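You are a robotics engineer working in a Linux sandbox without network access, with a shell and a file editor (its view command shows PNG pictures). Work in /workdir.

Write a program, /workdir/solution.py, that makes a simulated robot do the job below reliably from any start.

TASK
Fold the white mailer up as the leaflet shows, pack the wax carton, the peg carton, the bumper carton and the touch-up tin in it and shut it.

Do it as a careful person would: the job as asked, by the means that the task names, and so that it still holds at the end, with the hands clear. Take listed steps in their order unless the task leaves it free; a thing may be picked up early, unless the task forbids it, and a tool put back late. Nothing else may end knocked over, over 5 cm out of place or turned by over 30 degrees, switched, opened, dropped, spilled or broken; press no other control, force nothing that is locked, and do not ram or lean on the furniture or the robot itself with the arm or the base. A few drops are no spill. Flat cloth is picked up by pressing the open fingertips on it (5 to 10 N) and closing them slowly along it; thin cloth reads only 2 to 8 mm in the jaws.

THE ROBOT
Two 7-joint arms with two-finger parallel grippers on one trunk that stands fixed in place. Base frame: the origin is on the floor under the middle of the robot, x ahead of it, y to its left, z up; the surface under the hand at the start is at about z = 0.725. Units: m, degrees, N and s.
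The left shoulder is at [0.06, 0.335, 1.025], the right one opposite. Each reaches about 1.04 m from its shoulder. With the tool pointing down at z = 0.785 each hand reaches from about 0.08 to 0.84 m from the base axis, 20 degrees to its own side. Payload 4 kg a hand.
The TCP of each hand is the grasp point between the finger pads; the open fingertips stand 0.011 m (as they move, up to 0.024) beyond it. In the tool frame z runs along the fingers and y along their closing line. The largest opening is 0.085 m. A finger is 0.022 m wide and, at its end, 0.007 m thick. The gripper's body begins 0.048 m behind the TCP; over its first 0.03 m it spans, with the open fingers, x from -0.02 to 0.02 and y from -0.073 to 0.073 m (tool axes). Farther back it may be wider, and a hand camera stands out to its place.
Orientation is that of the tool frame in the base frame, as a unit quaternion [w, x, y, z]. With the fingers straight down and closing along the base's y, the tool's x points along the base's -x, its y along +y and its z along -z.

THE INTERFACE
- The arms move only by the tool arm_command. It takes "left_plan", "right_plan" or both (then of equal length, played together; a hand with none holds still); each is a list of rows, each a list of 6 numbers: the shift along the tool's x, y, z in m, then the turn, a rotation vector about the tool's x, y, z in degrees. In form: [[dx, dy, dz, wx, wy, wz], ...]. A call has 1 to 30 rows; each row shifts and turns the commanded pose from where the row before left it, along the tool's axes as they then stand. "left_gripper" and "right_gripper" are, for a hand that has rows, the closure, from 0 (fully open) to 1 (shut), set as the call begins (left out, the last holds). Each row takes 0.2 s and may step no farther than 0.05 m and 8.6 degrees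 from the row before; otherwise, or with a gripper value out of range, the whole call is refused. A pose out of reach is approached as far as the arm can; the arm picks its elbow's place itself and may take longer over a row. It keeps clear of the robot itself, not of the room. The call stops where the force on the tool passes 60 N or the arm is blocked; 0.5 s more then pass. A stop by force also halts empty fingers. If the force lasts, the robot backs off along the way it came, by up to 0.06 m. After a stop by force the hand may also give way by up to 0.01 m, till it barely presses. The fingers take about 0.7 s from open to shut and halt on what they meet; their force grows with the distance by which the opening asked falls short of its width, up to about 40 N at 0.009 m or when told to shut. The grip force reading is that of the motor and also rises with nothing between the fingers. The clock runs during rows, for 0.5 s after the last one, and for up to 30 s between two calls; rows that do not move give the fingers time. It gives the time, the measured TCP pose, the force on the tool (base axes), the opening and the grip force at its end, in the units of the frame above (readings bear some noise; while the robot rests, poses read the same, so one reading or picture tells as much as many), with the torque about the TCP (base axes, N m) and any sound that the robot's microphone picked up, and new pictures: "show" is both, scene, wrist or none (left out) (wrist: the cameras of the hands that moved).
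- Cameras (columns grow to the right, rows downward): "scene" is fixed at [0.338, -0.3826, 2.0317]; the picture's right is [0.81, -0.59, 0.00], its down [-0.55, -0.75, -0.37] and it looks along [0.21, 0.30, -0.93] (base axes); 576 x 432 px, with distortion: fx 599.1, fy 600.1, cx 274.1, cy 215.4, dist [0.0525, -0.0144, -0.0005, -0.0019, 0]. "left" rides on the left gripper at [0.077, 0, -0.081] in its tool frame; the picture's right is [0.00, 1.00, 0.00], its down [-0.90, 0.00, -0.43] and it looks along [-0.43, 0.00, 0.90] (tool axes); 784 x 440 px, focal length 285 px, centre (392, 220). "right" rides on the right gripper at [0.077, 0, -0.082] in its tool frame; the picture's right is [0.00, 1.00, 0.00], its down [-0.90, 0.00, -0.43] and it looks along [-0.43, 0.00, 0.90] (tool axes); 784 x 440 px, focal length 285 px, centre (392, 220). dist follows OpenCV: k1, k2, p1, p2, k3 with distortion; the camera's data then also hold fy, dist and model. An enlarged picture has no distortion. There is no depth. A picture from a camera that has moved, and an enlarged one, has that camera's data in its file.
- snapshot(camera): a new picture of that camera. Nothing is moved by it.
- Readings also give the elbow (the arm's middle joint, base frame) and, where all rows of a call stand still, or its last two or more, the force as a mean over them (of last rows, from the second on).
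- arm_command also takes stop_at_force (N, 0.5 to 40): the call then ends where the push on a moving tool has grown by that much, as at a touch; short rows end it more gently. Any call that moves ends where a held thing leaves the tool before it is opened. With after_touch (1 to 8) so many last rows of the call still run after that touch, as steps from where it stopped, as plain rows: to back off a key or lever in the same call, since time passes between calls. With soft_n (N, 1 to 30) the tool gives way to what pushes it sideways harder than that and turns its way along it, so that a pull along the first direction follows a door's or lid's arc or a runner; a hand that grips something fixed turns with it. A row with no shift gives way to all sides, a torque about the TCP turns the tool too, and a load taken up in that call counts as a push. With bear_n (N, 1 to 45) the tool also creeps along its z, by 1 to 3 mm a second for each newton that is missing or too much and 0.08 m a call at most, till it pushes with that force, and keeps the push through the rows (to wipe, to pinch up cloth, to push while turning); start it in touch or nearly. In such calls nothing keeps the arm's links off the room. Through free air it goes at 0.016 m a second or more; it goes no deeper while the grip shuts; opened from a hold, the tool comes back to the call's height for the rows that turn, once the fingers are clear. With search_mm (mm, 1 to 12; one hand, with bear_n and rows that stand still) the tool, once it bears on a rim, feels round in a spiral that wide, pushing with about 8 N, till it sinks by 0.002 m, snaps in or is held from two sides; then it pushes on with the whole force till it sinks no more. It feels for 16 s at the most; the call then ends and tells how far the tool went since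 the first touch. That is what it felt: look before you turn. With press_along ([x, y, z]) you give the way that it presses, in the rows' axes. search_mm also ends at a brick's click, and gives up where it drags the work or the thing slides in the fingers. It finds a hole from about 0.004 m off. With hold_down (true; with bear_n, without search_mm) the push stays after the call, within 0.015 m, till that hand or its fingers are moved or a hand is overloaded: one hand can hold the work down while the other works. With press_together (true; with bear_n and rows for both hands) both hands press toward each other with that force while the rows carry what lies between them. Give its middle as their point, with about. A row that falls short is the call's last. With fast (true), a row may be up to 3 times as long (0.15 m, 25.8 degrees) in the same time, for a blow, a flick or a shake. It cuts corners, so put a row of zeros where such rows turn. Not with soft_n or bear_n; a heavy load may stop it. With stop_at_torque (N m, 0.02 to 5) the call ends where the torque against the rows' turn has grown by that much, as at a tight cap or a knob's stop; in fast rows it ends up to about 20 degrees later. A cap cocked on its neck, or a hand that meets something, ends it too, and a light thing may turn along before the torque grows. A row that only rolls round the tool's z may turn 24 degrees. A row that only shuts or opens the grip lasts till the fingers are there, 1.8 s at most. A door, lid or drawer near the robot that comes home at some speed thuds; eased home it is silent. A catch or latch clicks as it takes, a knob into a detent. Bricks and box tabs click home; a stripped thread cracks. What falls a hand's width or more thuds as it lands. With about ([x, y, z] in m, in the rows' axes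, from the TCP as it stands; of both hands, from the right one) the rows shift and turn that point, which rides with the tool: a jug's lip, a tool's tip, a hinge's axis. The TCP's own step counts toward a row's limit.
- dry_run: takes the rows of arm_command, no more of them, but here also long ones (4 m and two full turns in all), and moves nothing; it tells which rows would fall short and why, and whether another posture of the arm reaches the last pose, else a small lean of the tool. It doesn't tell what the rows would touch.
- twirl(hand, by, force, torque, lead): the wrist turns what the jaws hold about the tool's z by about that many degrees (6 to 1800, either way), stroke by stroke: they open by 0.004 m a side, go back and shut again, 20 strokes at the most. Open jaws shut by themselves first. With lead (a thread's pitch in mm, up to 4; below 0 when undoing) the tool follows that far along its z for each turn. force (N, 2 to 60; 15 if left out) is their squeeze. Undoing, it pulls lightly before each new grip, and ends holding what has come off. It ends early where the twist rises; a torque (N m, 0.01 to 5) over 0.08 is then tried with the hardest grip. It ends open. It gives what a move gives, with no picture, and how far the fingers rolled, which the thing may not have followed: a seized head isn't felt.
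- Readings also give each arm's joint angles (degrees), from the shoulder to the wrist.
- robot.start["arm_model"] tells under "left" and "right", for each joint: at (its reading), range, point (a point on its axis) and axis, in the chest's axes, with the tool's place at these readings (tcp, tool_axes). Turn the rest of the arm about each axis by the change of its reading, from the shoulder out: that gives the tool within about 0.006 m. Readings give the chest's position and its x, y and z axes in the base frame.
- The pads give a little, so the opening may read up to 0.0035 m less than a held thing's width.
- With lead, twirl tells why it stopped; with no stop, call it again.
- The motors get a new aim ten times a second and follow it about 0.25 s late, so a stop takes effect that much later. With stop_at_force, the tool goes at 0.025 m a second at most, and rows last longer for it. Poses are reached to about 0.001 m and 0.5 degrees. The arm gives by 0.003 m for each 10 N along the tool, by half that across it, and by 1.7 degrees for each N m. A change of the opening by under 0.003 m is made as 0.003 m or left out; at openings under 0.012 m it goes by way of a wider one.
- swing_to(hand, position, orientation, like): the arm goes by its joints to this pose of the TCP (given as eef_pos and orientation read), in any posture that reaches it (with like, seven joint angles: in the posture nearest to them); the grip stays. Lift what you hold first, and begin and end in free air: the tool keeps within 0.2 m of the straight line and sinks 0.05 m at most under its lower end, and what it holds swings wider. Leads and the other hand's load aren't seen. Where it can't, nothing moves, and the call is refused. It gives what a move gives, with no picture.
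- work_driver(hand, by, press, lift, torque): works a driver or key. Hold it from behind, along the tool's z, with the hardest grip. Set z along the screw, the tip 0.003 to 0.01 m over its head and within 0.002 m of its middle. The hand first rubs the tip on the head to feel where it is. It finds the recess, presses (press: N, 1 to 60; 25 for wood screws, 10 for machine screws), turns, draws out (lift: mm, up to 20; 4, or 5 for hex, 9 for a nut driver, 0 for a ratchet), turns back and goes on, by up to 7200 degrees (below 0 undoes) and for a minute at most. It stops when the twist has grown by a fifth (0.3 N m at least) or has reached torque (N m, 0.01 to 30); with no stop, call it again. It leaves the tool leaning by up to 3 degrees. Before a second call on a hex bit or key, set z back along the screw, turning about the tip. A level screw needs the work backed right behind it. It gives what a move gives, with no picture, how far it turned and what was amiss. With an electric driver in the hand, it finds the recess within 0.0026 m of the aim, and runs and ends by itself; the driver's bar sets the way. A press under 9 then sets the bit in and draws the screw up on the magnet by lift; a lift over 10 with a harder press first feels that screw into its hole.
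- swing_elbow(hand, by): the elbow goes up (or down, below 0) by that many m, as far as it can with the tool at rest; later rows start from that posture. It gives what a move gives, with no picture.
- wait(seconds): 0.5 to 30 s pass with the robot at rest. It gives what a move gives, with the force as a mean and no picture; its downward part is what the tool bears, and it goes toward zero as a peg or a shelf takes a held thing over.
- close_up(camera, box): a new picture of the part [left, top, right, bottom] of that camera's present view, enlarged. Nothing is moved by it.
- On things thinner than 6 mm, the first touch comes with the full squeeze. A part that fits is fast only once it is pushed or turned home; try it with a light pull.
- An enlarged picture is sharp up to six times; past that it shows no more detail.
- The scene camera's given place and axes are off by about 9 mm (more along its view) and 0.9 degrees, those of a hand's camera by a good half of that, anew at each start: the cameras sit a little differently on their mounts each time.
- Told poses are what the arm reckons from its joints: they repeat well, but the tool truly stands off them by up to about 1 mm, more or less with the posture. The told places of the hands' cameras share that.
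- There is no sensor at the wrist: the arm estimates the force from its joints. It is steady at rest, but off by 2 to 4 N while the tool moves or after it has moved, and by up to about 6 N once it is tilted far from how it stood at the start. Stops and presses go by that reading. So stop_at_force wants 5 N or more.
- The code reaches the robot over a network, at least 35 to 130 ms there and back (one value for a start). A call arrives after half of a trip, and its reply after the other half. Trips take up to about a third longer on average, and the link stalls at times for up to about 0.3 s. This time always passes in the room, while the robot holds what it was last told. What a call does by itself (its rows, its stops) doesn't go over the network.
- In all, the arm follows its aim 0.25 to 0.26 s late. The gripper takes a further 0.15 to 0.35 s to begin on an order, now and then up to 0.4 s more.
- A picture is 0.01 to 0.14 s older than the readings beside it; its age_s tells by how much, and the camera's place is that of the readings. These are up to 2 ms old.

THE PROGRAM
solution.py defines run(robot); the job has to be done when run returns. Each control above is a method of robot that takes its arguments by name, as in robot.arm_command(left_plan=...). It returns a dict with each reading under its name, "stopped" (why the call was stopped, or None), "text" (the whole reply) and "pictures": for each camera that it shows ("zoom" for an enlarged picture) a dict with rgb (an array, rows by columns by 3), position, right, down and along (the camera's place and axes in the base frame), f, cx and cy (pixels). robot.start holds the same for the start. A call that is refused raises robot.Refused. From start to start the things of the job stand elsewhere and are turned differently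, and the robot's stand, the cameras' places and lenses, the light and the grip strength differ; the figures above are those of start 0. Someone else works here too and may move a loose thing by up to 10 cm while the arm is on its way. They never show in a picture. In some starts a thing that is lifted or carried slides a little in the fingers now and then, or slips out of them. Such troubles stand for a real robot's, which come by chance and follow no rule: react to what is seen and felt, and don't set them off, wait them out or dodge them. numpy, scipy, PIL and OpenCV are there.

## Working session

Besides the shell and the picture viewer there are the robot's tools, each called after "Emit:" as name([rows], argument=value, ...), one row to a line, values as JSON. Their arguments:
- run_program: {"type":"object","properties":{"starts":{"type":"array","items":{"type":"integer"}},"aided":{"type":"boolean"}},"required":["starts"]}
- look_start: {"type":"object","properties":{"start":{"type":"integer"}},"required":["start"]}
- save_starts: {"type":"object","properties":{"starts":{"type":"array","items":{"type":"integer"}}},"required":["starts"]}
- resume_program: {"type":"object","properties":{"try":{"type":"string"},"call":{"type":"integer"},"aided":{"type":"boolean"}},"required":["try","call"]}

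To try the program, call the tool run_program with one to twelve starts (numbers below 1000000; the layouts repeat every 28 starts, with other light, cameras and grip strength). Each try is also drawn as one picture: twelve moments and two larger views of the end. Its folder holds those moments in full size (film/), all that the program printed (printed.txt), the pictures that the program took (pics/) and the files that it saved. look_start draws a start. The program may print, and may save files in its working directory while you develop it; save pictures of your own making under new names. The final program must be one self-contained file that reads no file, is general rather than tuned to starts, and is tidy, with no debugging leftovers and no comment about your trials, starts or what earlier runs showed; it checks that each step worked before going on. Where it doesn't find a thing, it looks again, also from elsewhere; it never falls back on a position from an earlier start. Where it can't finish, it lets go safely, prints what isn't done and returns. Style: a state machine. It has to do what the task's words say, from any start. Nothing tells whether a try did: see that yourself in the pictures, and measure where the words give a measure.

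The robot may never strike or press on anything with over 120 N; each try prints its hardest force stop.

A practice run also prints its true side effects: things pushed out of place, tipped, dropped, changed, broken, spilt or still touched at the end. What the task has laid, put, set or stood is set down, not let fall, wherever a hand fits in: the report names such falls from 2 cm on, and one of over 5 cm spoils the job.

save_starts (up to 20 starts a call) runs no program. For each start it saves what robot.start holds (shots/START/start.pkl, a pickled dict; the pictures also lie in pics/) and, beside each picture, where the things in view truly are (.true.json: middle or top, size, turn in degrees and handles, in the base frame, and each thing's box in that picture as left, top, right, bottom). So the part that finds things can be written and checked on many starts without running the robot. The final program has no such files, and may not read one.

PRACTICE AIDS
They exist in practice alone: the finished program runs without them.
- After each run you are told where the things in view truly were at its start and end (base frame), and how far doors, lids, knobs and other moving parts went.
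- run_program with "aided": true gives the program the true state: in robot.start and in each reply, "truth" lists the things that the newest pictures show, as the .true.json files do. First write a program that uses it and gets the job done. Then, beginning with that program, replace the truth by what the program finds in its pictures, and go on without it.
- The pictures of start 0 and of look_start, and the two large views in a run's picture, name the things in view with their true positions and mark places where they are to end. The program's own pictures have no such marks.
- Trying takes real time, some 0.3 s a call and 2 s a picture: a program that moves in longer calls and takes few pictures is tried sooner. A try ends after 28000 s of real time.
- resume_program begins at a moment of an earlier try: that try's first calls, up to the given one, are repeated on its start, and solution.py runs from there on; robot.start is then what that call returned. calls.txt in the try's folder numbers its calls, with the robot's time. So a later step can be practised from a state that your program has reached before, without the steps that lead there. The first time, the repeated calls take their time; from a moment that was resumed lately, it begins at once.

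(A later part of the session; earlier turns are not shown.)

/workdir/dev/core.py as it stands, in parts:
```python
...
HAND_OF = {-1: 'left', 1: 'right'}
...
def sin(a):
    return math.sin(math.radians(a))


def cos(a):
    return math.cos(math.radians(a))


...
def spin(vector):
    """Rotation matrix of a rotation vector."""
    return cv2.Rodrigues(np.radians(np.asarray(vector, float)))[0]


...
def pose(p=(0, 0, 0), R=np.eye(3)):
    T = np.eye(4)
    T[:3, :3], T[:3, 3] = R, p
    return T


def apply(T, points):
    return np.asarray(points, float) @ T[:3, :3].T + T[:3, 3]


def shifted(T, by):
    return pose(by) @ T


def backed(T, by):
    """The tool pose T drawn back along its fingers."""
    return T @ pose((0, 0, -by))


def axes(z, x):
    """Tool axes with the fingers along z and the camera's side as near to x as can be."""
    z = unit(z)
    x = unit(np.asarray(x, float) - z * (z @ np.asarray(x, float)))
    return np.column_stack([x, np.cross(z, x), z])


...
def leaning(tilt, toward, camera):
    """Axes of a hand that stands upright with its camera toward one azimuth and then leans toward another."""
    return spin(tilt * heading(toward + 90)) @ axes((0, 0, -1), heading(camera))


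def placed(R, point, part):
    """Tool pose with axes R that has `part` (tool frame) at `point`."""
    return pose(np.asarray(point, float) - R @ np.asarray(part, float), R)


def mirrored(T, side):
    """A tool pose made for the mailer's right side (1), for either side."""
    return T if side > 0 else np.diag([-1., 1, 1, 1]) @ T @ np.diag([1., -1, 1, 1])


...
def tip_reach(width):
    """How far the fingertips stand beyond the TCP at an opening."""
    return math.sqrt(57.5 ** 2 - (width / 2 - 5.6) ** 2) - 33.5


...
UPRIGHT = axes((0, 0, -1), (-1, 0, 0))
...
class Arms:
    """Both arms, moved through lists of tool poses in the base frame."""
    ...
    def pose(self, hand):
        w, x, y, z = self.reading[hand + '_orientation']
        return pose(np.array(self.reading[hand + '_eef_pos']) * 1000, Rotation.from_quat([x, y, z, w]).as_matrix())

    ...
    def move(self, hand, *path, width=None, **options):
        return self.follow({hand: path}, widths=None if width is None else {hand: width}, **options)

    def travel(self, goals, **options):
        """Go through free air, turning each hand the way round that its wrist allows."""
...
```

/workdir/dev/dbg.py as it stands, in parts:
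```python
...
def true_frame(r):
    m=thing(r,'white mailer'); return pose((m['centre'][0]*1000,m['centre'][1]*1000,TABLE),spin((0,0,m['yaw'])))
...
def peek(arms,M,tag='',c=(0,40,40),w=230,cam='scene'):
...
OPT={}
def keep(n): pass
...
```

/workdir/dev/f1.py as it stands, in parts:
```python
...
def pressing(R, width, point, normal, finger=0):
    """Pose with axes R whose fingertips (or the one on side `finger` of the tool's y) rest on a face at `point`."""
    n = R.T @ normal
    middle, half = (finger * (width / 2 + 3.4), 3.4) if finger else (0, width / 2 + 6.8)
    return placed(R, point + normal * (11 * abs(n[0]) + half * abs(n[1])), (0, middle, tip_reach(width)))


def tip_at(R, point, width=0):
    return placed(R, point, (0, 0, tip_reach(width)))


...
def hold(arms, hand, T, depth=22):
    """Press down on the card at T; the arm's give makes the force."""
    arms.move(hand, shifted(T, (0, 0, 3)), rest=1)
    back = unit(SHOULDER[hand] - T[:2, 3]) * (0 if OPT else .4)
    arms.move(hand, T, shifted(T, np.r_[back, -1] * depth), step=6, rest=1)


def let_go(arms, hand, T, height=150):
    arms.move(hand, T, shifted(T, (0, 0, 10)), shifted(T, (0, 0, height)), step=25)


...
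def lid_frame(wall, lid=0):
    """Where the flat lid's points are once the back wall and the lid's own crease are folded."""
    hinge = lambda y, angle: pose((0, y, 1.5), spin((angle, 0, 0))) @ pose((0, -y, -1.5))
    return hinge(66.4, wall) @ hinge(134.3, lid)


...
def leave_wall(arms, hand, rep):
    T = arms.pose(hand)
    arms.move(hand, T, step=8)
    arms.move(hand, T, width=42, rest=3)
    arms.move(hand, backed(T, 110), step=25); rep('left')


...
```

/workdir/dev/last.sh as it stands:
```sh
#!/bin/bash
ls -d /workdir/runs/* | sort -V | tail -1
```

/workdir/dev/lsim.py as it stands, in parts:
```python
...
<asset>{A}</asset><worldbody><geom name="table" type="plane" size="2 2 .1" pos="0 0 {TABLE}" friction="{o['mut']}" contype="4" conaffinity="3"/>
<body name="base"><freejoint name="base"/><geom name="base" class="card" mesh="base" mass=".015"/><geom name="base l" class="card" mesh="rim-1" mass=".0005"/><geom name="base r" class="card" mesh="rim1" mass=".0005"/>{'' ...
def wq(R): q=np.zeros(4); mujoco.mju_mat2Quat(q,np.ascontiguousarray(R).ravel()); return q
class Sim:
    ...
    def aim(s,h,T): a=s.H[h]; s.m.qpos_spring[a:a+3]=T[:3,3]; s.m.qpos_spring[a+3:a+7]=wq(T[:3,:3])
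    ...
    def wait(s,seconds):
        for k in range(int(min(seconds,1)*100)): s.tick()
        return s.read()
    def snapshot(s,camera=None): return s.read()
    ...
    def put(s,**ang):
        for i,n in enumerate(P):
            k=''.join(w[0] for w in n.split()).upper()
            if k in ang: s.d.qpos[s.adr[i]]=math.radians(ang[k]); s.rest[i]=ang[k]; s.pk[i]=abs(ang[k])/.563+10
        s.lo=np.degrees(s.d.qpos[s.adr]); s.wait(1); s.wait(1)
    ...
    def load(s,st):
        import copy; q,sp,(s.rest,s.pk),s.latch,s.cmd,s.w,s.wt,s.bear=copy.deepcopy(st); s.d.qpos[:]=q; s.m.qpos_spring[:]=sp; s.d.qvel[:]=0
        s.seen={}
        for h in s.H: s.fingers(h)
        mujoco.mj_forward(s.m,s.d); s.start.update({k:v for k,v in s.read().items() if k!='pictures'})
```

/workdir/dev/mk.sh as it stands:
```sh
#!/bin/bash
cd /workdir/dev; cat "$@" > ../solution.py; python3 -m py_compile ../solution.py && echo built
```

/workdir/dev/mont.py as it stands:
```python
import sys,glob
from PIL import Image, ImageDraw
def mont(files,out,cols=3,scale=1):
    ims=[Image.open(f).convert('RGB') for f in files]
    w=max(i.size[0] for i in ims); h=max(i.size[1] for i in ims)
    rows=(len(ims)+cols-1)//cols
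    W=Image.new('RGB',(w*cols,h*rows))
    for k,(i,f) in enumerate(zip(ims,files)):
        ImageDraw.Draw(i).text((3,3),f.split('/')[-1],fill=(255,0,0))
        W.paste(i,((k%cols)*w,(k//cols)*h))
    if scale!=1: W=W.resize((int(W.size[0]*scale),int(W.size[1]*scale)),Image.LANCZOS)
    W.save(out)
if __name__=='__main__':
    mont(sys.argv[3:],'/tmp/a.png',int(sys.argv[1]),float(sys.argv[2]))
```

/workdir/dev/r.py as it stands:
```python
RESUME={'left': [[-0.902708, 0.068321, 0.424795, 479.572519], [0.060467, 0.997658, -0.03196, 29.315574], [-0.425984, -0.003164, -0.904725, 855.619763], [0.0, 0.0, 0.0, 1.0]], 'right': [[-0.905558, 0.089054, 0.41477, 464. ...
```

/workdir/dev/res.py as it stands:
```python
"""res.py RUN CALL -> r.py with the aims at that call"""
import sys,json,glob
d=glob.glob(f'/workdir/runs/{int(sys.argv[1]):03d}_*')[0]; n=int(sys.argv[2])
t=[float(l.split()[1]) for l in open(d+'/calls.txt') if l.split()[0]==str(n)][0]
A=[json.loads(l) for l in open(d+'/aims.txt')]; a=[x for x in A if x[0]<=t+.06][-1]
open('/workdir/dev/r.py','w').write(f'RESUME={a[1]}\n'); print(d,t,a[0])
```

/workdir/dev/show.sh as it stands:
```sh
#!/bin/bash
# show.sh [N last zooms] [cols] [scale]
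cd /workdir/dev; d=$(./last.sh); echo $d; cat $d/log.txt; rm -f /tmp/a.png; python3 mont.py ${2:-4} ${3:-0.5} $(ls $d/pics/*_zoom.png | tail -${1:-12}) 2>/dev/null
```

View /tmp/a.png

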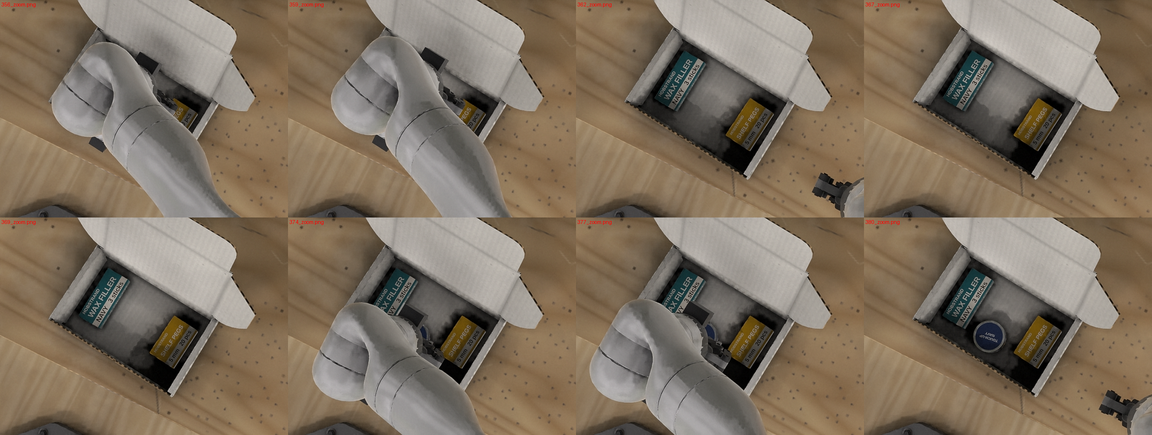

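```bash
cd /workdir/dev; sed -i 's|mesh="base" mass=".015"|mesh="base" mass="{o.get("mb",.015)}"|' lsim.py; python3 -c "import lsim" || sed -i "s|{o.get(\"mb\",.015)}|{o.get('mb',.015)}|" lsim.py
cat > f2.py <<'E'


# ---------------------------------------------------------------- the lid

def grip_wall(arms, M, side, rep):
    """Hold the formed box by a side wall."""
    hand = HAND_OF[side]
    T = M @ mirrored(tip_at(leaning(25, -90, -90), (105, -22, 42), 10), side)
    arms.travel({hand: backed(T, 80)}, widths={hand: 42})
    arms.move(hand, T, step=25, rest=1)
    arms.move(hand, T, width=0, rest=3)
    arms.move(hand, shifted(T, (0, 0, -6)), rest=1); rep(f'wall {arms.width(hand):.1f}')


def tuck_grip(side, lid, tuck, press=0):
    """A hand's grip on the tuck flap of the formed box, the camera toward its own side."""
    flap = lid_frame(90, lid) @ pose((42, 264 - press, 1.5), spin((tuck, 0, 0)))
    return mirrored(flap @ tip_at(axes((-sin(18), -cos(18), 0), (1, 0, 0)), (0, 20, 0)), side)


def take_tuck(arms, M, side, lid, rep):
    hand = HAND_OF[side]
    at = lambda *k: M @ tuck_grip(side, *k)
    T = at(lid, -lid * .6)
    arms.travel({hand: backed(T, 85)}, widths={hand: 60})
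    arms.move(hand, T, step=25, rest=1)
    arms.move(hand, T, width=0, rest=3); rep(f'pinched {arms.width(hand):.1f}')
    arms.move(hand, at(lid / 2, -lid * .3), at(0, 0), at(0, 0, 8), step=15, rest=1); rep('upright')


def wing_pose(M, side, angle):
    """The shut fingers on the outside of a wing of the upright lid."""
    lid = lid_frame(90, 0)
    normal = lid[:3, :3] @ (sin(angle), 0, -cos(angle))
    point = apply(lid, (97 + 46 * cos(angle), 215, 1.5 + 46 * sin(angle))) + 1.5 * normal
    R = spin((0, 0, np.interp(angle, [70, 160], [0, -28]))) @ leaning(50, 0, -90)
    return M @ mirrored(pressing(R, 0, point, normal), side)


def fold_wing(arms, M, side, rep):
    hand = HAND_OF[side]
    at = lambda angle: wing_pose(M, side, angle)
    outside = shifted(at(-20), M[:3, :3] @ (side * 50, 0, 25))
    arms.travel({hand: shifted(outside, M[:3, :3] @ (side * 30, -120, 30))}, widths={hand: 0})
    arms.move(hand, outside, *map(at, range(-20, 91, 10)), step=20, rest=1); rep('90')
    arms.move(hand, *map(at, range(100, 186, 10)), step=15, rest=2); rep('peak')
    arms.move(hand, *map(at, range(165, 74, -15)), shifted(at(75), M[:3, :3] @ (side * 70, -20, 50))); rep('rest')


def lid_pose(lid, tuck, near, far):
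    """One fingertip on the lid `near` its fold with the tuck flap, the other `far` down the flap; also their opening."""
    F = lid_frame(90, lid)
    a = apply(F, (0, 264 - near, 0))
    b = apply(F, (0, 264 + far * cos(tuck) + 1.5 * sin(tuck), 1.5 + far * sin(tuck) - 1.5 * cos(tuck)))
    width = np.linalg.norm(a - b)
    return tip_at(axes(np.cross(a - b, (1, 0, 0)), (-1, 0, 0)), (a + b) / 2, width), width


def hook_pose(lid, near, width, tilt=0):
    """The open hand with its far fingertip on the lid, `near` the fold with the tuck flap."""
    R = leaning(tilt, -90, 180)
    return placed(R, apply(lid_frame(90, lid), (0, 264 - near, 0)), (0, np.sign(R[1, 1]) * width / 2, tip_reach(width)))


def bend_tuck(arms, M, rep):
    at = lambda *k: M @ tuck_grip(-1, *k)
    arms.move('left', at(0, 0), *[at(*k) for k in np.linspace((0, 0), (-45, 122), 16)], rest=2); rep('tuck')
    arms.move('left', *[at(*k) for k in np.linspace((-45, 122), (-12, 60), 8)], rest=1)
    arms.move('left', at(-12, 60), width=45, rest=3)
    arms.move('left', backed(at(-12, 60), 70)); rep('let go')


def shut_lid(arms, M, rep):
    hand = 'left'
    H = M @ placed(leaning(26, 0, 0), (109.8, -30, 71), (-4, 0, tip_reach(0)))
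    arms.travel({'right': shifted(H, (0, 0, 50))}, widths={'right': 0})
    hold(arms, 'right', H, 14); rep('held')
    T = M @ hook_pose(-32, 20, 84)
    arms.travel({hand: shifted(arms.aim[hand], (0, 0, 60))})
    arms.travel({hand: shifted(T, (0, 0, 100))}, widths={hand: 84})
    arms.move(hand, shifted(T, (0, 0, 0)), step=25); rep('behind')
    arms.move(hand, *[M @ hook_pose(a, 20, 84) for a in range(-30, 31, 5)], step=15, rest=1); rep('30')
    arms.move(hand, *[M @ hook_pose(a, 22, 84) for a in range(35, 46, 5)], step=15, rest=1); rep('45')
    for k in ((47, 60, 24, 50), (48, 78, 28, 46), (50, 97, 30, 42), (54, 116, 32, 36), (63, 116, 32, 32), (71, 110, 32, 28)):
        T, width = lid_pose(*k)
        arms.move(hand, M @ T, width=width, rest=1); rep(f'{k[:2]} w{width:.0f}')
    last = lambda lid: M @ hook_pose(lid, 32, 60, -6)
    arms.move(hand, last(72), width=60, rest=1); rep('upright')
    arms.move(hand, *map(last, (80, 86, 90)), step=8, rest=1); rep('down')
    arms.move(hand, shifted(arms.aim[hand], (0, 0, -14)), step=5, rest=2); rep('pressed')
    arms.move(hand, shifted(arms.aim[hand], (0, 0, 120)), step=15); rep('off')
    let_go(arms, 'right', H, 100); rep('end')
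E
cat > x4.py <<'E'
def run(robot):
    if OPT:
        SIM.put(FW=90, BW=90, L=-22, RLW=19, LFE=90, RFE=90, LBE=90, RBE=90, ROW=90, LOW=90, RWT=90, LWT=90, RIW=90, LIW=90)
    arms = Arms(robot); M = true_frame(robot.snapshot(camera='scene'))
    rep = lambda t: peek(arms, M, t, c=(0, 40, 110), w=170)
    if OPT: arms.travel({h: pose((480, 330 * s, 950), UPRIGHT) for h, s in (('left', 1), ('right', -1))})
    grip_wall(arms, M, -1, rep)
    take_tuck(arms, M, 1, -22, rep)
    leave_wall(arms, 'left', rep)
    fold_wing(arms, M, -1, rep)
    arms.move('left', shifted(arms.aim['left'], (0, 0, 90)))
    take_tuck(arms, M, -1, 0, rep)
    leave_wall(arms, 'right', rep)
    arms.move('right', shifted(arms.aim['right'], M[:3, :3] @ (130, 0, 0)))
    fold_wing(arms, M, 1, rep)
    grip_wall(arms, M, 1, rep)
    bend_tuck(arms, M, rep)
    leave_wall(arms, 'right', rep)
    keep('wings')
    M = true_frame(rep('M'))
    shut_lid(arms, M, rep)
    robot.wait(seconds=10); rep('later')
E
python3 lrun.py "centre=(.53,0),mb=.1,draw=dict(az=-25,el=18,c=(0,20,150),span=520,size=(200,170)),cols=8" core.py dbg.py f1.py f2.py x4.py
```

```text
wall 8.6 | 530 0 0 -90.0   | CLICK left CLICK right LOW>LFE=1 LIW>LFE=7 LOW>LBE=1 LWT>LBE=4 LIW>LBE=7 l:pad>LOW=46 l:pad>LIW=41
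pinched 0.9 | 530 -1 0 -89.9  L=-19 TF=10 | LOW>LFE=1 LIW>LFE=9 LOW>LBE=1 LWT>LBE=11 LIW>LBE=9 l:pad>LOW=47 l:pad>LIW=41 LWT>FW=0 r:pad>TF=58
upright | 530 -1 0 -90.1  BW=90 L=-1 TF=1 | LOW>LFE=1 LIW>LFE=8 r:pad>TF=56 LOW>LBE=1 LIW>LBE=8 l:pad>LOW=44 l:pad>LIW=41 LWT>LBE=8 RWT>RBE=1 LWT>BW=1 LIW>BW=1 RWT>BW=0 RIW>BW=0
left | 518 -1 0 -89.9  L=-6 TF=5 | LOW>LFE=1 LIW>LFE=8 LWT>BW=1 LIW>BW=1 RWT>BW=1 r:pad>TF=62 LOW>LBE=1 LWT>LBE=10 LIW>LBE=8 l:pad>LOW=44 l:pad>LIW=41 RWT>RBE=2 RIW>BW=1
90 | 500 -6 1 -89.1 1 BW=87 L=-9(-13) TF=10 LLW=84 | LWT>BW=1 RWT>BW=1 r:pad>TF=82 LIW>BW=1 RIW>BW=1 LWT>LBE=5 RWT>RBE=8 l:pad>LLW=5 LOW>LBE=0
peak | 522 -2 0 -90.3  BW=91 L=-5 TF=5 LLW=178 | r:pad>TF=77 l:pad>LLW=5 LWT>LBE=2 RWT>RBE=3 LWT>BW=0 RWT>BW=0 RIW>BW=0 LIW>BW=0
rest | 509 -3 0 -89.8  L=-9 TF=9 LLW=96 | LWT>BW=1 RWT>BW=1 r:pad>TF=86 l:pad>LLW=5 LWT>LBE=2 RWT>RBE=2 LIW>BW=0 RIW>BW=0
pinched 2.2 | 512 -8 0 -90.0   | r:pad>TF=78 RWT>BW=1 RWT>RBE=4 LWT>LBE=3 LWT>BW=1 LIW>BW=0 RIW>BW=0 RIW>RBE=0 LOW>LFE=0 l:pad>TF=29
upright | 516 -7 0 -90.1   | l:pad>TF=26 r:pad>TF=31 LWT>LBE=0 RWT>RBE=0 LWT>BW=0 RWT>BW=0
left | 515 -7 0 -90.1   | LWT>BW=0 RWT>BW=0 l:pad>TF=24 r:pad>TF=31 LWT>LBE=0 RWT>RBE=0
90 | 501 -3 1 -90.3  BW=87 L=-8(-14) TF=8 RLW=94 | LWT>BW=1 RWT>BW=1 l:pad>TF=70 LWT>LBE=6 RWT>RBE=6 LIW>BW=1 RIW>BW=0 r:pad>RLW=5
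peak | 523 -6 0 -89.3  BW=90 L=-5 TF=5 RLW=179 | l:pad>TF=64 r:pad>RLW=6 LWT>LBE=3 RWT>RBE=3 r:pad>lid=13 LWT>BW=1 LIW>BW=0 RWT>BW=1 RIW>BW=0
rest | 505 -4 0 -90.2  BW=89 L=-9 TF=9 RLW=96 | LWT>BW=1 RWT>BW=1 l:pad>TF=63 r:pad>RLW=4 LWT>LBE=3 RWT>RBE=4 LIW>BW=0 RIW>BW=0
wall 8.7 | 501 1 0 -89.8  BW=87 TF=12 | l:pad>TF=77 LWT>LBE=5 RWT>RBE=9 ROW>BW=0 ROW>RBE=1 ROW>RFE=1 RIW>RFE=9 RIW>RBE=9 r:pad>ROW=47 r:pad>RIW=39
tuck | 515 2 0 -92.2  L=-39 TF=114 | ROW>RFE=2 RIW>RFE=12 l:pad>TF=64 ROW>RBE=4 RWT>RBE=22 RIW>RBE=28 r:pad>ROW=59 r:pad>RIW=72 LWT>LBE=13 LOW>LBE=0 LIW>LBE=1 ROW>BW=1 LLW>TF=15 RLW>TF=14
let go | 507 0 0 -90.0  L=-17 TF=59 | ROW>RFE=6 RIW>RFE=14 LLW>TF=22 RLW>TF=22 l:pad>TF=69 LOW>LBE=0 LWT>LBE=11 RWT>RBE=17 RIW>RBE=16 r:pad>ROW=67 r:pad>RIW=64 ROW>RBE=7 ROW>BW=5 ROW>FW=3
left | 508 0 0 -90.0   | ROW>RFE=1 RIW>RFE=8 ROW>RBE=1 RWT>RBE=3 RIW>RBE=8 r:pad>ROW=38 r:pad>RIW=39
M | 508 0 0 -90.0  FW=91 BW=88 L=-17 TF=59 LFE=90 LBE=90 LLW=96 LOW=90 LWT=90 LIW=90 RFE=90 RBE=90 RLW=96 ROW=90 RWT=90 RIW=90 |
held | 508 0 0 -90.0   | r:pad>RWT=8 ROW>BW=0 ROW>FW=0
behind | 508 0 0 -90.0  TF=64 | ROW>FW=1 ROW>BW=1 r:pad>RWT=8 ROW>RBE=0 ROW>RFE=0 RWT>RBE=0 l:palm>TF=1
30 | 507 1 0 -90.0  BW=90 L=29 TF=59 | ROW>FW=1 ROW>RFE=0 ROW>BW=2 l:palm>TF=0 ROW>RBE=1 RWT>RBE=1 r:pad>RWT=8 l:pad>lid=1 RWT>BW=1 LWT>BW=1 RIW>BW=0 LIW>BW=0
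45 | 507 1 0 -90.0  L=44 | ROW>FW=1 ROW>RFE=1 LWT>BW=1 LIW>BW=0 ROW>BW=1 RWT>BW=1 RIW>BW=0 l:pad>lid=1 ROW>RBE=1 RWT>RBE=1 r:pad>RWT=8 r:pad>ROW=7
(47, 60) w67 | 507 1 0 -89.9  L=46 TF=61 | ROW>FW=1 ROW>RFE=0 LWT>BW=1 LIW>BW=0 ROW>BW=1 RWT>BW=1 RIW>BW=0 l:pad>lid=7 ROW>RBE=1 RWT>RBE=0 r:pad>ROW=7 l:pad>TF=11
(48, 78) w60 | 507 2 0 -89.9  L=47 TF=78 | ROW>FW=1 ROW>RFE=0 LWT>BW=1 LIW>BW=0 ROW>BW=1 RWT>BW=1 RIW>BW=0 l:pad>lid=1 ROW>RBE=1 RWT>RBE=0 r:pad>ROW=7 l:pad>TF=1
(50, 97) w51 | 507 2 0 -90.0  L=50 TF=96 | ROW>FW=1 ROW>RFE=0 LWT>BW=1 LIW>BW=0 ROW>BW=1 RWT>BW=1 RIW>BW=0 l:pad>lid=2 l:pad>TF=1 ROW>RBE=1 RWT>RBE=0 r:pad>ROW=7
(54, 116) w39 | 508 2 0 -90.3  L=53 TF=112 | ROW>FW=1 ROW>RFE=0 LWT>BW=0 ROW>BW=1 RWT>BW=0 l:pad>lid=3 l:pad>TF=4 ROW>RBE=1 RWT>RBE=0 r:pad>ROW=8
(63, 116) w36 | 508 2 0 -90.3  L=62 | ROW>FW=1 ROW>RFE=0 ROW>BW=1 l:pad>lid=4 l:pad>TF=5 ROW>RBE=0 RWT>RBE=0 r:pad>ROW=8
(71, 110) w37 | 508 2 0 -90.4  L=70 TF=104 | ROW>FW=1 ROW>RFE=0 ROW>BW=1 l:pad>lid=4 l:pad>TF=5 ROW>RBE=0 RWT>RBE=0 r:pad>ROW=8
upright | 507 4 0 -89.7  FW=87 L=70(66) TF=100 | TF>FW=1 ROW>FW=2 ROW>BW=2 LWT>LBE=0 RWT>RBE=1 r:pad>ROW=8 RWT>BW=1 l:pad>lid=3 LWT>LFE=4 ROW>RFE=1 RWT>RFE=4 ROW>RBE=1 LWT>BW=1 LIW>BW=0 RIW>BW=0
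down | 507 4 0 -89.7  L=89 TF=90 | TF>FW=2 LWT>LFE=1 ROW>RFE=0 RWT>RFE=1 LWT>BW=1 LIW>BW=0 ROW>BW=1 RWT>BW=1 RIW>BW=0 l:pad>lid=2 ROW>RBE=1 RWT>RBE=0 r:pad>ROW=8
pressed | 506 4 0 -89.7  L=91 TF=88 | TF>FW=1 ROW>RFE=0 RWT>RFE=0 LWT>BW=1 LIW>BW=0 ROW>BW=5 RWT>BW=1 RIW>BW=1 l:pad>lid=4 ROW>RBE=3 RWT>RBE=1 r:pad>ROW=16 TF>base=2
off | 507 6 0 -89.9  L=88 TF=92 | TF>FW=1 LWT>BW=0 RWT>BW=0 l:pad>lid=0 RWT>RBE=1 ROW>BW=0 r:pad>ROW=1 LWT>LBE=1 LWT>LFE=0 RWT>RFE=1
end | 507 6 0 -89.9   | TF>FW=1 RWT>RFE=0 LWT>BW=0 RWT>BW=0 RWT>RBE=0
later | 507 6 0 -89.9   | TF>FW=1 RWT>RFE=0 LWT>BW=0 RWT>BW=0 RWT>RBE=0
sim 114 real 21
```

View /tmp/a.png

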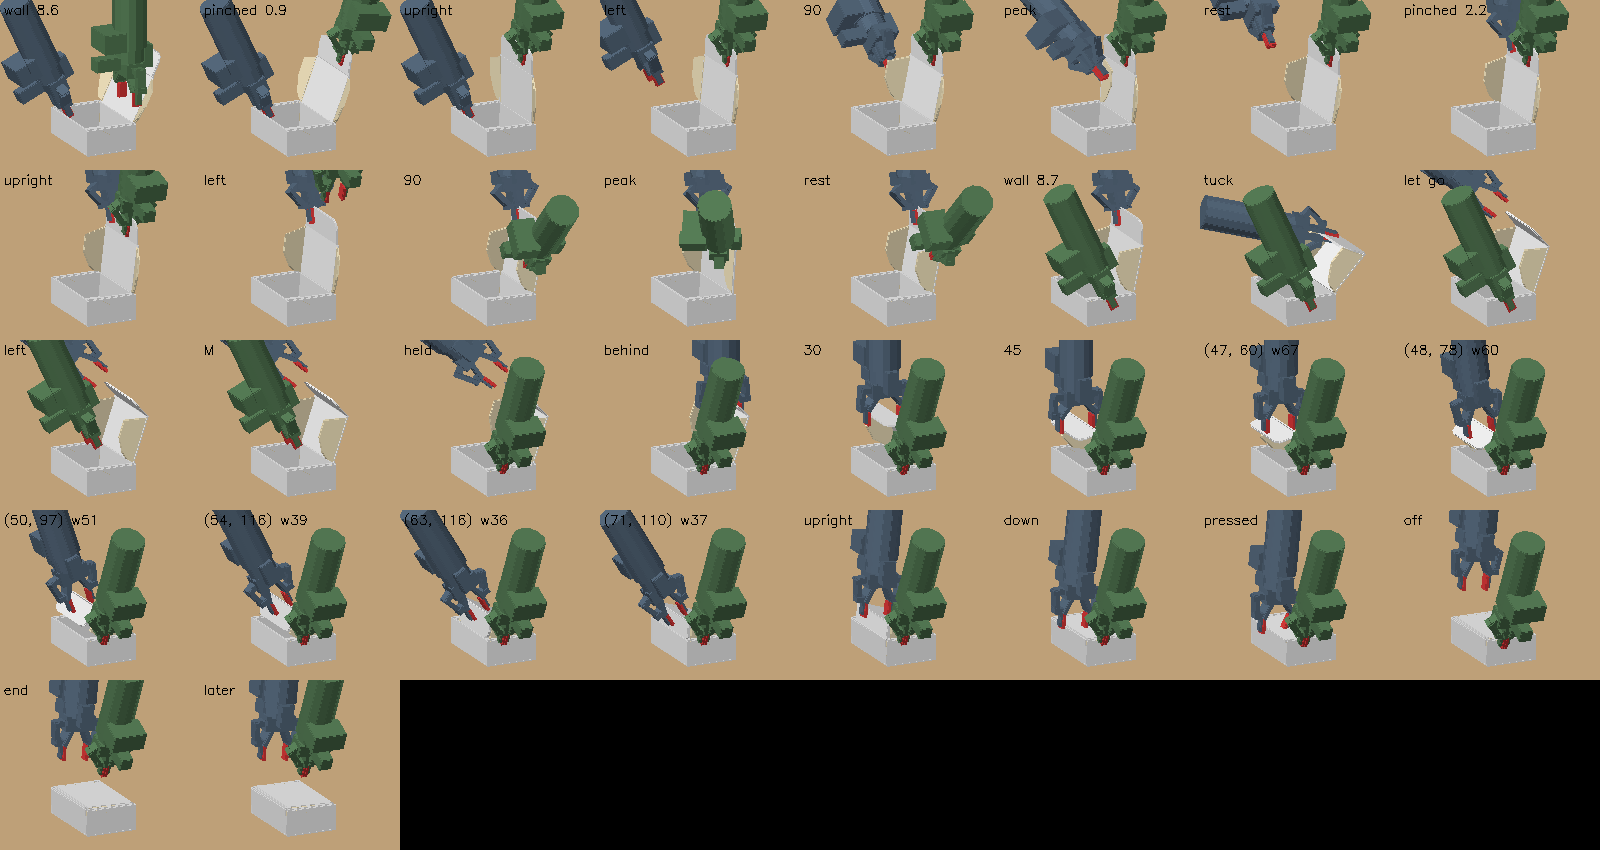

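```bash
cd /workdir/dev; sed -i 's/range(100, 186, 10)/range(103, 174, 10)/; s/(-45, 122), 16/(-45, 116), 16/; s/np.linspace((-45, 122)/np.linspace((-45, 116)/' f2.py; python3 res.py 35 333; ./mk.sh core.py dbg.py r.py f1.py f2.py x4.py
```

```text
/workdir/runs/035_start15 471.9 471.8
built
```

Emit:
resume_program(try="035_start15", call=333, aided=true)

```text
start 15: the program ran to its end; ended at 633 s after 99 calls; force stops 0; side effects: none; picture: runs/036_start15/film.png
truly, at the start (base frame, m): white mailer middle [0.515, -0.077, 0.726], turned -93.0 degrees; wax carton middle [0.817, 0.167, 0.733], turned 60.0 degrees; white mailer inside top [0.519, -0.077, 0.728], turned -93.0 degrees; peg carton middle [0.668, 0.251, 0.735], turned 107.0 degrees; bumper carton middle [0.687, -0.329, 0.734], turned 91.0 degrees; touch-up tin middle [0.636, -0.461, 0.737], turned 106.0 degrees; white mailer right inner wall middle [0.502, -0.293, 0.726], turned to 0.0 degrees (shut 90.0, open 0.0); white mailer right wall top middle [0.505, -0.256, 0.726], turned to 0.0 degrees (shut 90.0, open 0.0); white mailer right outer wall middle [0.507, -0.219, 0.726], turned to 0.0 degrees (shut 90.0, open 0.0); white mailer right back ear middle [0.606, -0.217, 0.726], turned to 0.0 degrees (shut 90.0, open 0.0); white mailer right front ear middle [0.408, -0.205, 0.726], turned to 0.0 degrees (shut 90.0, open 0.0); white mailer right lid wing middle [0.708, -0.211, 0.726], turned to 0.0 degrees (shut 90.0, open 0.0); white mailer left front ear middle [0.424, 0.064, 0.726], turned to -0.0 degrees (shut 90.0, open 0.0); white mailer left outer wall middle [0.524, 0.066, 0.726], turned to 0.0 degrees (shut 90.0, open 0.0); white mailer left wall top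 middle [0.526, 0.103, 0.726], turned to 0.0 degrees (shut 90.0, open 0.0); white mailer left inner wall middle [0.528, 0.14, 0.726], turned to 0.0 degrees (shut 90.0, open 0.0)
truly, at the end (base frame, m): white mailer middle [0.518, -0.076, 0.726], turned -96.0 degrees; wax carton middle [0.529, -0.011, 0.736], turned -4.0 degrees; white mailer inside top [0.522, -0.076, 0.728], turned -96.0 degrees; peg carton middle [0.516, -0.143, 0.738], turned -7.0 degrees; bumper carton middle [0.546, -0.076, 0.737], turned 174.0 degrees; touch-up tin middle [0.489, -0.071, 0.74], turned 99.0 degrees; white mailer right wall top middle [0.507, -0.18, 0.794], turned to 92.5 degrees (shut 90.0, open 0.0); white mailer lid middle [0.518, -0.076, 0.792], turned to 90.9 degrees (shut 90.0, open 0.0); white mailer right lid wing middle [0.508, -0.172, 0.767], turned to 90.5 degrees (shut 90.0, open 0.0); white mailer right outer wall middle [0.507, -0.184, 0.761], turned to 89.6 degrees (shut 90.0, open 0.0); white mailer right inner wall middle [0.508, -0.177, 0.761], turned to 86.9 degrees (shut 90.0, open 0.0); white mailer front wall middle [0.451, -0.069, 0.76], turned to 89.2 degrees (shut 90.0, open 0.0); white mailer tuck flap middle [0.454, -0.069, 0.759], turned to 88.7 degrees (shut 90.0, open 0.0); white mailer left wall top middle [0.528, 0.029, 0.794], turned to 91.4 degrees (shut 90.0, open 0.0); white mailer left lid wing middle [0.528, 0.021, 0.767], turned to 89.1 degrees (shut 90.0, open 0.0); white mailer left front ear middle [0.492, 0.032, 0.76], turned to 89.6 degrees (shut 90.0, open 0.0)
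truly, parts that move: white mailer right inner wall turns from 90 (shut) to 0 (open) degrees: 0 at the start, 0 to 87 on the way, 86.9 at the end; white mailer right wall top turns from 90 (shut) to 0 (open) degrees: 0 at the start, 0 to 93.7 on the way, 92.5 at the end; white mailer right outer wall turns from 90 (shut) to 0 (open) degrees: 0 at the start, 0 to 90.3 on the way, 89.6 at the end; white mailer right back ear turns from 90 (shut) to 0 (open) degrees: 0 at the start, 0 to 89.8 on the way, 89.6 at the end; white mailer right front ear turns from 90 (shut) to 0 (open) degrees: 0 at the start, 0 to 90 on the way, 89.6 at the end; white mailer right lid wing turns from 90 (shut) to 0 (open) degrees: 0 at the start, 0 to 172 on the way, 90.5 at the end; white mailer left front ear turns from 90 (shut) to 0 (open) degrees: -0 at the start, -0 to 89.6 on the way, 89.6 at the end; white mailer left outer wall turns from 90 (shut) to 0 (open) degrees: 0 at the start, 0 to 89.7 on the way, 89.6 at the end
```

```bash
cd /workdir/dev; ./show.sh 35 7 0.38; tail -1 $(./last.sh)/calls.txt
```

```text
/workdir/runs/036_start15
481 wall 9.6 | 519 -80 1 -96 0 LFE=90 LWT=93 LOW=90 LIW=88 LBE=90 FW=89 BW=90 L=-22 RLW=19 fw=89 bw=89 lid=67  | lag l[-1, 2, -6] r[1, 1, -2] Fl[-1, 0, 12]
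495 pinched 3.0 | 521 -81 1 -96 0 TF=11 L=-20 lid=69  | lag l[-1, 1, -5] Fl[0, 0, 8]
496 upright | 520 -81 0 -96 0 TF=0 L=-0 lid=90  | lag l[-1, 1, -5] r[1, 0, -8] Fl[1, 2, 8] Fr[0, 4, 7]
501 left | 519 -80 0 -96 0 LWT=92 RWT=93  | lag l[1, 2, -1] r[1, 0, -8] Fr[0, 4, 6]
508 90 | 517 -81 0 -95 0 LLW=86 L=-2 BW=91 lid=89  | lag l[0, 2, -1] r[2, 1, -8] Fr[1, 3, 6]
511 peak | 518 -80 0 -96 0 LLW=168 TF=2  | lag l[1, 2, -1] r[1, -1, -8] Fr[1, 4, 5]
514 rest | 518 -80 0 -96 0 LLW=88  | lag r[1, 0, -8] Fr[0, 3, 6]
529 pinched 3.0 | 518 -80 0 -96 0 TF=1 RIW=86  | lag r[1, 1, -8] Fr[0, 0, 7]
530 upright | 518 -80 0 -96 0   | lag l[1, 1, -8] r[1, 1, -8] Fl[0, 3, 10] Fr[0, 1, 7]
536 left | 517 -80 0 -96 0   | lag l[0, 1, -8] r[2, 0, -1] Fl[0, 1, 11]
551 90 | 517 -80 0 -96 0 RLW=90 ROW=90 RFE=90  | lag l[0, 1, -8] Fl[0, 1, 10]
554 peak | 517 -80 0 -96 0 RLW=172  | lag l[0, 0, -8] r[1, 1, -2] Fl[0, 3, 10]
557 rest | 517 -80 0 -96 0 RLW=91  | lag l[1, 1, -8] r[1, 1, -2] Fl[0, 2, 10]
564 wall 9.6 | 517 -80 0 -96 0 RIW=87  | lag l[1, 1, -8] r[-1, 2, -7] Fl[1, 3, 9] Fr[5, -3, 15]
568 tuck | 520 -79 0 -96 0 TF=114 RBE=90 L=-40 lid=48 bw=88  | lag l[2, 2, -4] r[1, -1, -7] Fr[3, 2, 14]
574 let go | 519 -76 1 -96 0 TF=59 L=-13 lid=78  | lag l[2, 2, -1] r[2, -1, -7] Fr[2, 3, 6]
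580 left | 518 -76 0 -96 0 RWT=92  | lag l[1, 2, 0] r[1, 2, -3]
580 M | 518 -76 0 -96 0   | lag l[1, 2, 0] r[1, 2, -3]
591 held | 518 -76 0 -96 0   | lag l[1, 2, 0] r[2, -2, -12] Fr[0, 3, 21]
599 behind | 518 -76 0 -96 0 TF=78 L=-20 lid=71  | lag l[0, 2, 0] r[2, -2, -12] Fr[1, 3, 21]
602 30 | 518 -76 0 -96 0 TF=59 L=29 lid=120  | lag l[1, 2, -1] r[2, -2, -12] Fr[1, 3, 20]
604 45 | 518 -76 0 -96 0 L=43 lid=135  | lag l[1, 2, -1] r[2, -2, -12] Fr[1, 3, 20]
605 (47, 60) w67 | 518 -76 0 -96 0 TF=65 L=39 lid=131  | lag l[1, -2, -4] r[2, -2, -12] Fl[0, 5, 8] Fr[1, 3, 20]
606 (48, 78) w60 | 518 -76 0 -96 0 TF=80 L=38 lid=129  | lag l[1, -2, -8] r[2, -2, -12] Fl[-2, 3, 11] Fr[1, 3, 20]
608 (50, 97) w51 | 518 -76 0 -96 0 TF=92 L=39  | lag l[1, -1, -9] r[2, -2, -12] Fl[-3, -1, 13] Fr[1, 4, 20]
610 (54, 116) w39 | 518 -76 0 -96 0 TF=99 L=42 lid=132  | lag l[1, 0, -9] r[2, -2, -12] Fl[-5, -3, 15] Fr[1, 4, 20]
612 (63, 116) w36 | 518 -76 0 -96 0 TF=111 L=61 lid=152  | lag l[0, 2, -1] r[2, -2, -12] Fr[1, 3, 20]
613 (71, 110) w37 | 518 -76 0 -96 0 TF=104 L=69 lid=160  | lag l[0, 3, -1] r[1, -2, -12] Fr[2, 3, 20]
615 upright | 518 -76 0 -96 0 TF=103 L=71 lid=162  | lag l[1, 2, -1] r[1, -2, -12] Fr[2, 3, 20]
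616 down | 518 -76 0 -96 0 TF=91 L=89 lid=-180  | lag l[1, 3, -1] r[1, -2, -12] Fr[2, 3, 20]
618 pressed | 518 -76 0 -96 0 TF=89 L=91 lid=-178  | lag l[1, -3, -7] r[1, -2, -12] Fl[-1, 7, 13] Fr[2, 3, 20]
620 off | 518 -76 0 -96 0   | lag l[1, 2, 0] r[1, -2, -12] Fr[2, 3, 20]
622 end | 518 -76 0 -96 0 LLW=89  | lag l[1, 3, 0] r[1, 2, -3]
622 later | 518 -76 0 -96 0   | lag l[1, 3, 0] r[1, 2, -3]
432 633.1 s close_up
```

View /tmp/a.png

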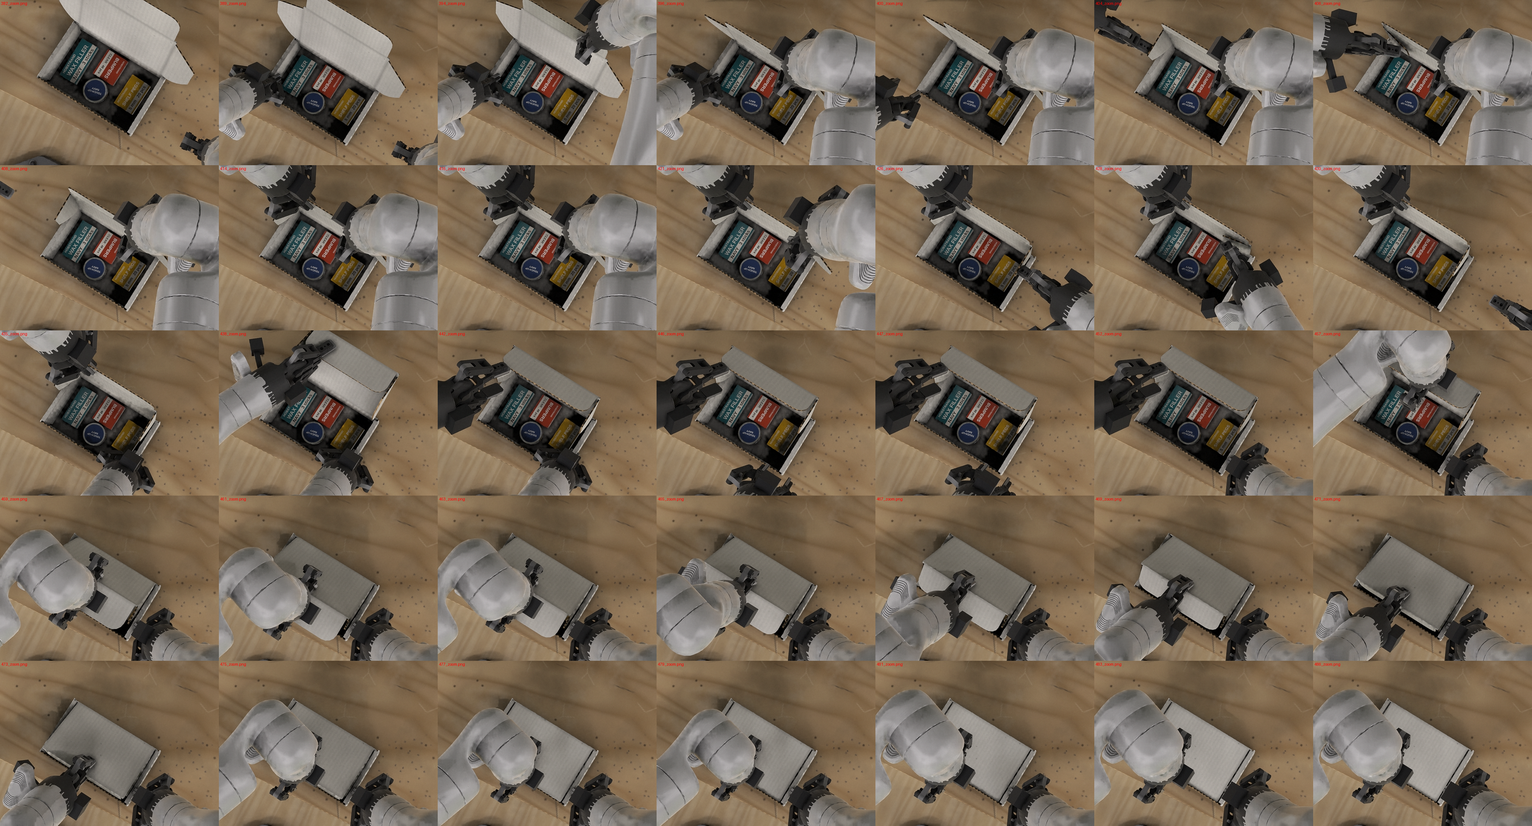

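```bash
cd /workdir/dev; cat > x6.py <<'E'
def run(robot):
    arms = Arms(robot); M = true_frame(robot.snapshot(camera='scene'))
    rep = lambda t: peek(arms, M, t, c=(0, 40, 60), w=220)
    arms.travel({'right': pose((480, -330, 950), UPRIGHT)})
    T = lambda turn, x, y, z: M @ pose((x, y, 0), spin((0, 0, turn))) @ tip_at(leaning(0, 0, -90), (0, 0, z), 84)
    arms.travel({'left': T(0, 0, 0, 130)}, widths={'left': 84})
    arms.move('left', T(0, 0, 0, 75), T(0, 0, 0, 66), step=8, rest=1); rep('on')
    arms.move('left', T(70, -70, 70, 66), step=8, turn=5, rest=1); rep('moved')
    arms.move('left', T(70, -70, 70, 200)); rep('off')
E
python3 res.py 36 432; ./mk.sh core.py dbg.py r.py f1.py x6.py
python3 - <<'E'
import cv2,numpy as np,glob,json
I=[cv2.resize(cv2.imread(glob.glob(f'/workdir/shots/{s}/pics/*scene.png')[0]),(256,192),interpolation=cv2.INTER_AREA) for s in range(28)]
for s,i in enumerate(I): cv2.putText(i,str(s),(3,16),0,.55,(0,0,255),2)
cv2.imwrite('/tmp/b.png',np.vstack([np.hstack(I[i:i+7]) for i in range(0,28,7)]))
z=set()
for f in glob.glob('/workdir/shots/*/pics/*.true.json'):
    d=json.load(open(f)); d=d if isinstance(d,list) else d.get('things',[])
    for t in d:
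        if 'foot_top_z' in t: z.add((t['name'],tuple(t['size']),tuple(t['foot_top_z'])))
print(z)
E
```

```text
/workdir/runs/036_start15 633.1 622.4
built
{('touch-up tin', (0.05, 0.05, 0.025), (0.725, 0.75)), ('peg carton', (0.07, 0.045, 0.02), (0.725, 0.745)), ('wax carton', (0.09, 0.04, 0.017), (0.725, 0.742)), ('bumper carton', (0.06, 0.05, 0.018), (0.725, 0.743)), ('white mailer', (0.216, 0.133, 0.003), (0.725, 0.728))}
```

Emit:
resume_program(try="036_start15", call=432, aided=true)

```text
start 15: the program ran to its end; ended at 658 s after 12 calls; force stops 0; side effects: none; picture: runs/037_start15/film.png
truly, at the start (base frame, m): white mailer middle [0.515, -0.077, 0.726], turned -93.0 degrees; wax carton middle [0.817, 0.167, 0.733], turned 60.0 degrees; white mailer inside top [0.519, -0.077, 0.728], turned -93.0 degrees; peg carton middle [0.668, 0.251, 0.735], turned 107.0 degrees; bumper carton middle [0.687, -0.329, 0.734], turned 91.0 degrees; touch-up tin middle [0.636, -0.461, 0.737], turned 106.0 degrees; white mailer right inner wall middle [0.502, -0.293, 0.726], turned to 0.0 degrees (shut 90.0, open 0.0); white mailer right wall top middle [0.505, -0.256, 0.726], turned to 0.0 degrees (shut 90.0, open 0.0); white mailer right outer wall middle [0.507, -0.219, 0.726], turned to 0.0 degrees (shut 90.0, open 0.0); white mailer right back ear middle [0.606, -0.217, 0.726], turned to 0.0 degrees (shut 90.0, open 0.0); white mailer right front ear middle [0.408, -0.205, 0.726], turned to 0.0 degrees (shut 90.0, open 0.0); white mailer right lid wing middle [0.708, -0.211, 0.726], turned to 0.0 degrees (shut 90.0, open 0.0); white mailer left front ear middle [0.424, 0.064, 0.726], turned to -0.0 degrees (shut 90.0, open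 0.0); white mailer left outer wall middle [0.524, 0.066, 0.726], turned to 0.0 degrees (shut 90.0, open 0.0); white mailer left wall top middle [0.526, 0.103, 0.726], turned to 0.0 degrees (shut 90.0, open 0.0); white mailer left inner wall middle [0.528, 0.14, 0.726], turned to 0.0 degrees (shut 90.0, open 0.0)
truly, at the end (base frame, m): white mailer middle [0.601, -0.006, 0.726], turned -66.0 degrees; white mailer inside top [0.604, -0.005, 0.728], turned -66.0 degrees; peg carton middle [0.632, -0.066, 0.738], turned 23.0 degrees; bumper carton middle [0.626, 0.008, 0.737], turned -156.0 degrees; touch-up tin middle [0.572, -0.017, 0.74], turned 129.0 degrees; white mailer lid middle [0.602, -0.006, 0.792], turned to 91.5 degrees (shut 90.0, open 0.0); white mailer right wall top middle [0.643, -0.103, 0.794], turned to 92.5 degrees (shut 90.0, open 0.0); white mailer left wall top middle [0.558, 0.09, 0.794], turned to 91.4 degrees (shut 90.0, open 0.0); white mailer front wall middle [0.539, -0.033, 0.76], turned to 89.3 degrees (shut 90.0, open 0.0); white mailer tuck flap middle [0.542, -0.032, 0.759], turned to 88.1 degrees (shut 90.0, open 0.0); white mailer back wall middle [0.661, 0.02, 0.761], turned to 90.5 degrees (shut 90.0, open 0.0); white mailer right lid wing middle [0.64, -0.095, 0.767], turned to 90.5 degrees (shut 90.0, open 0.0); white mailer left lid wing middle [0.562, 0.083, 0.767], turned to 89.1 degrees (shut 90.0, open 0.0); white mailer right inner wall middle [0.641, -0.099, 0.761], turned to 86.9 degrees (shut 90.0, open 0.0); white mailer left inner wall middle [0.56, 0.087, 0.761], turned to 88.0 degrees (shut 90.0, open 0.0); white mailer right outer wall middle [0.644, -0.106, 0.761], turned to 89.6 degrees (shut 90.0, open 0.0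)
truly, parts that move: white mailer right inner wall turns from 90 (shut) to 0 (open) degrees: 0 at the start, 0 to 87 on the way, 86.9 at the end; white mailer right wall top turns from 90 (shut) to 0 (open) degrees: 0 at the start, 0 to 93.7 on the way, 92.5 at the end; white mailer right outer wall turns from 90 (shut) to 0 (open) degrees: 0 at the start, 0 to 90.3 on the way, 89.6 at the end; white mailer right back ear turns from 90 (shut) to 0 (open) degrees: 0 at the start, 0 to 0 on the way, 0 at the end; white mailer right front ear turns from 90 (shut) to 0 (open) degrees: 0 at the start, 0 to 89.6 on the way, 89.6 at the end; white mailer right lid wing turns from 90 (shut) to 0 (open) degrees: 0 at the start, 0 to 172 on the way, 90.5 at the end; white mailer left front ear turns from 90 (shut) to 0 (open) degrees: -0 at the start, -0 to 89.6 on the way, 89.6 at the end; white mailer left outer wall turns from 90 (shut) to 0 (open) degrees: 0 at the start, 0 to 89.7 on the way, 89.6 at the end
```

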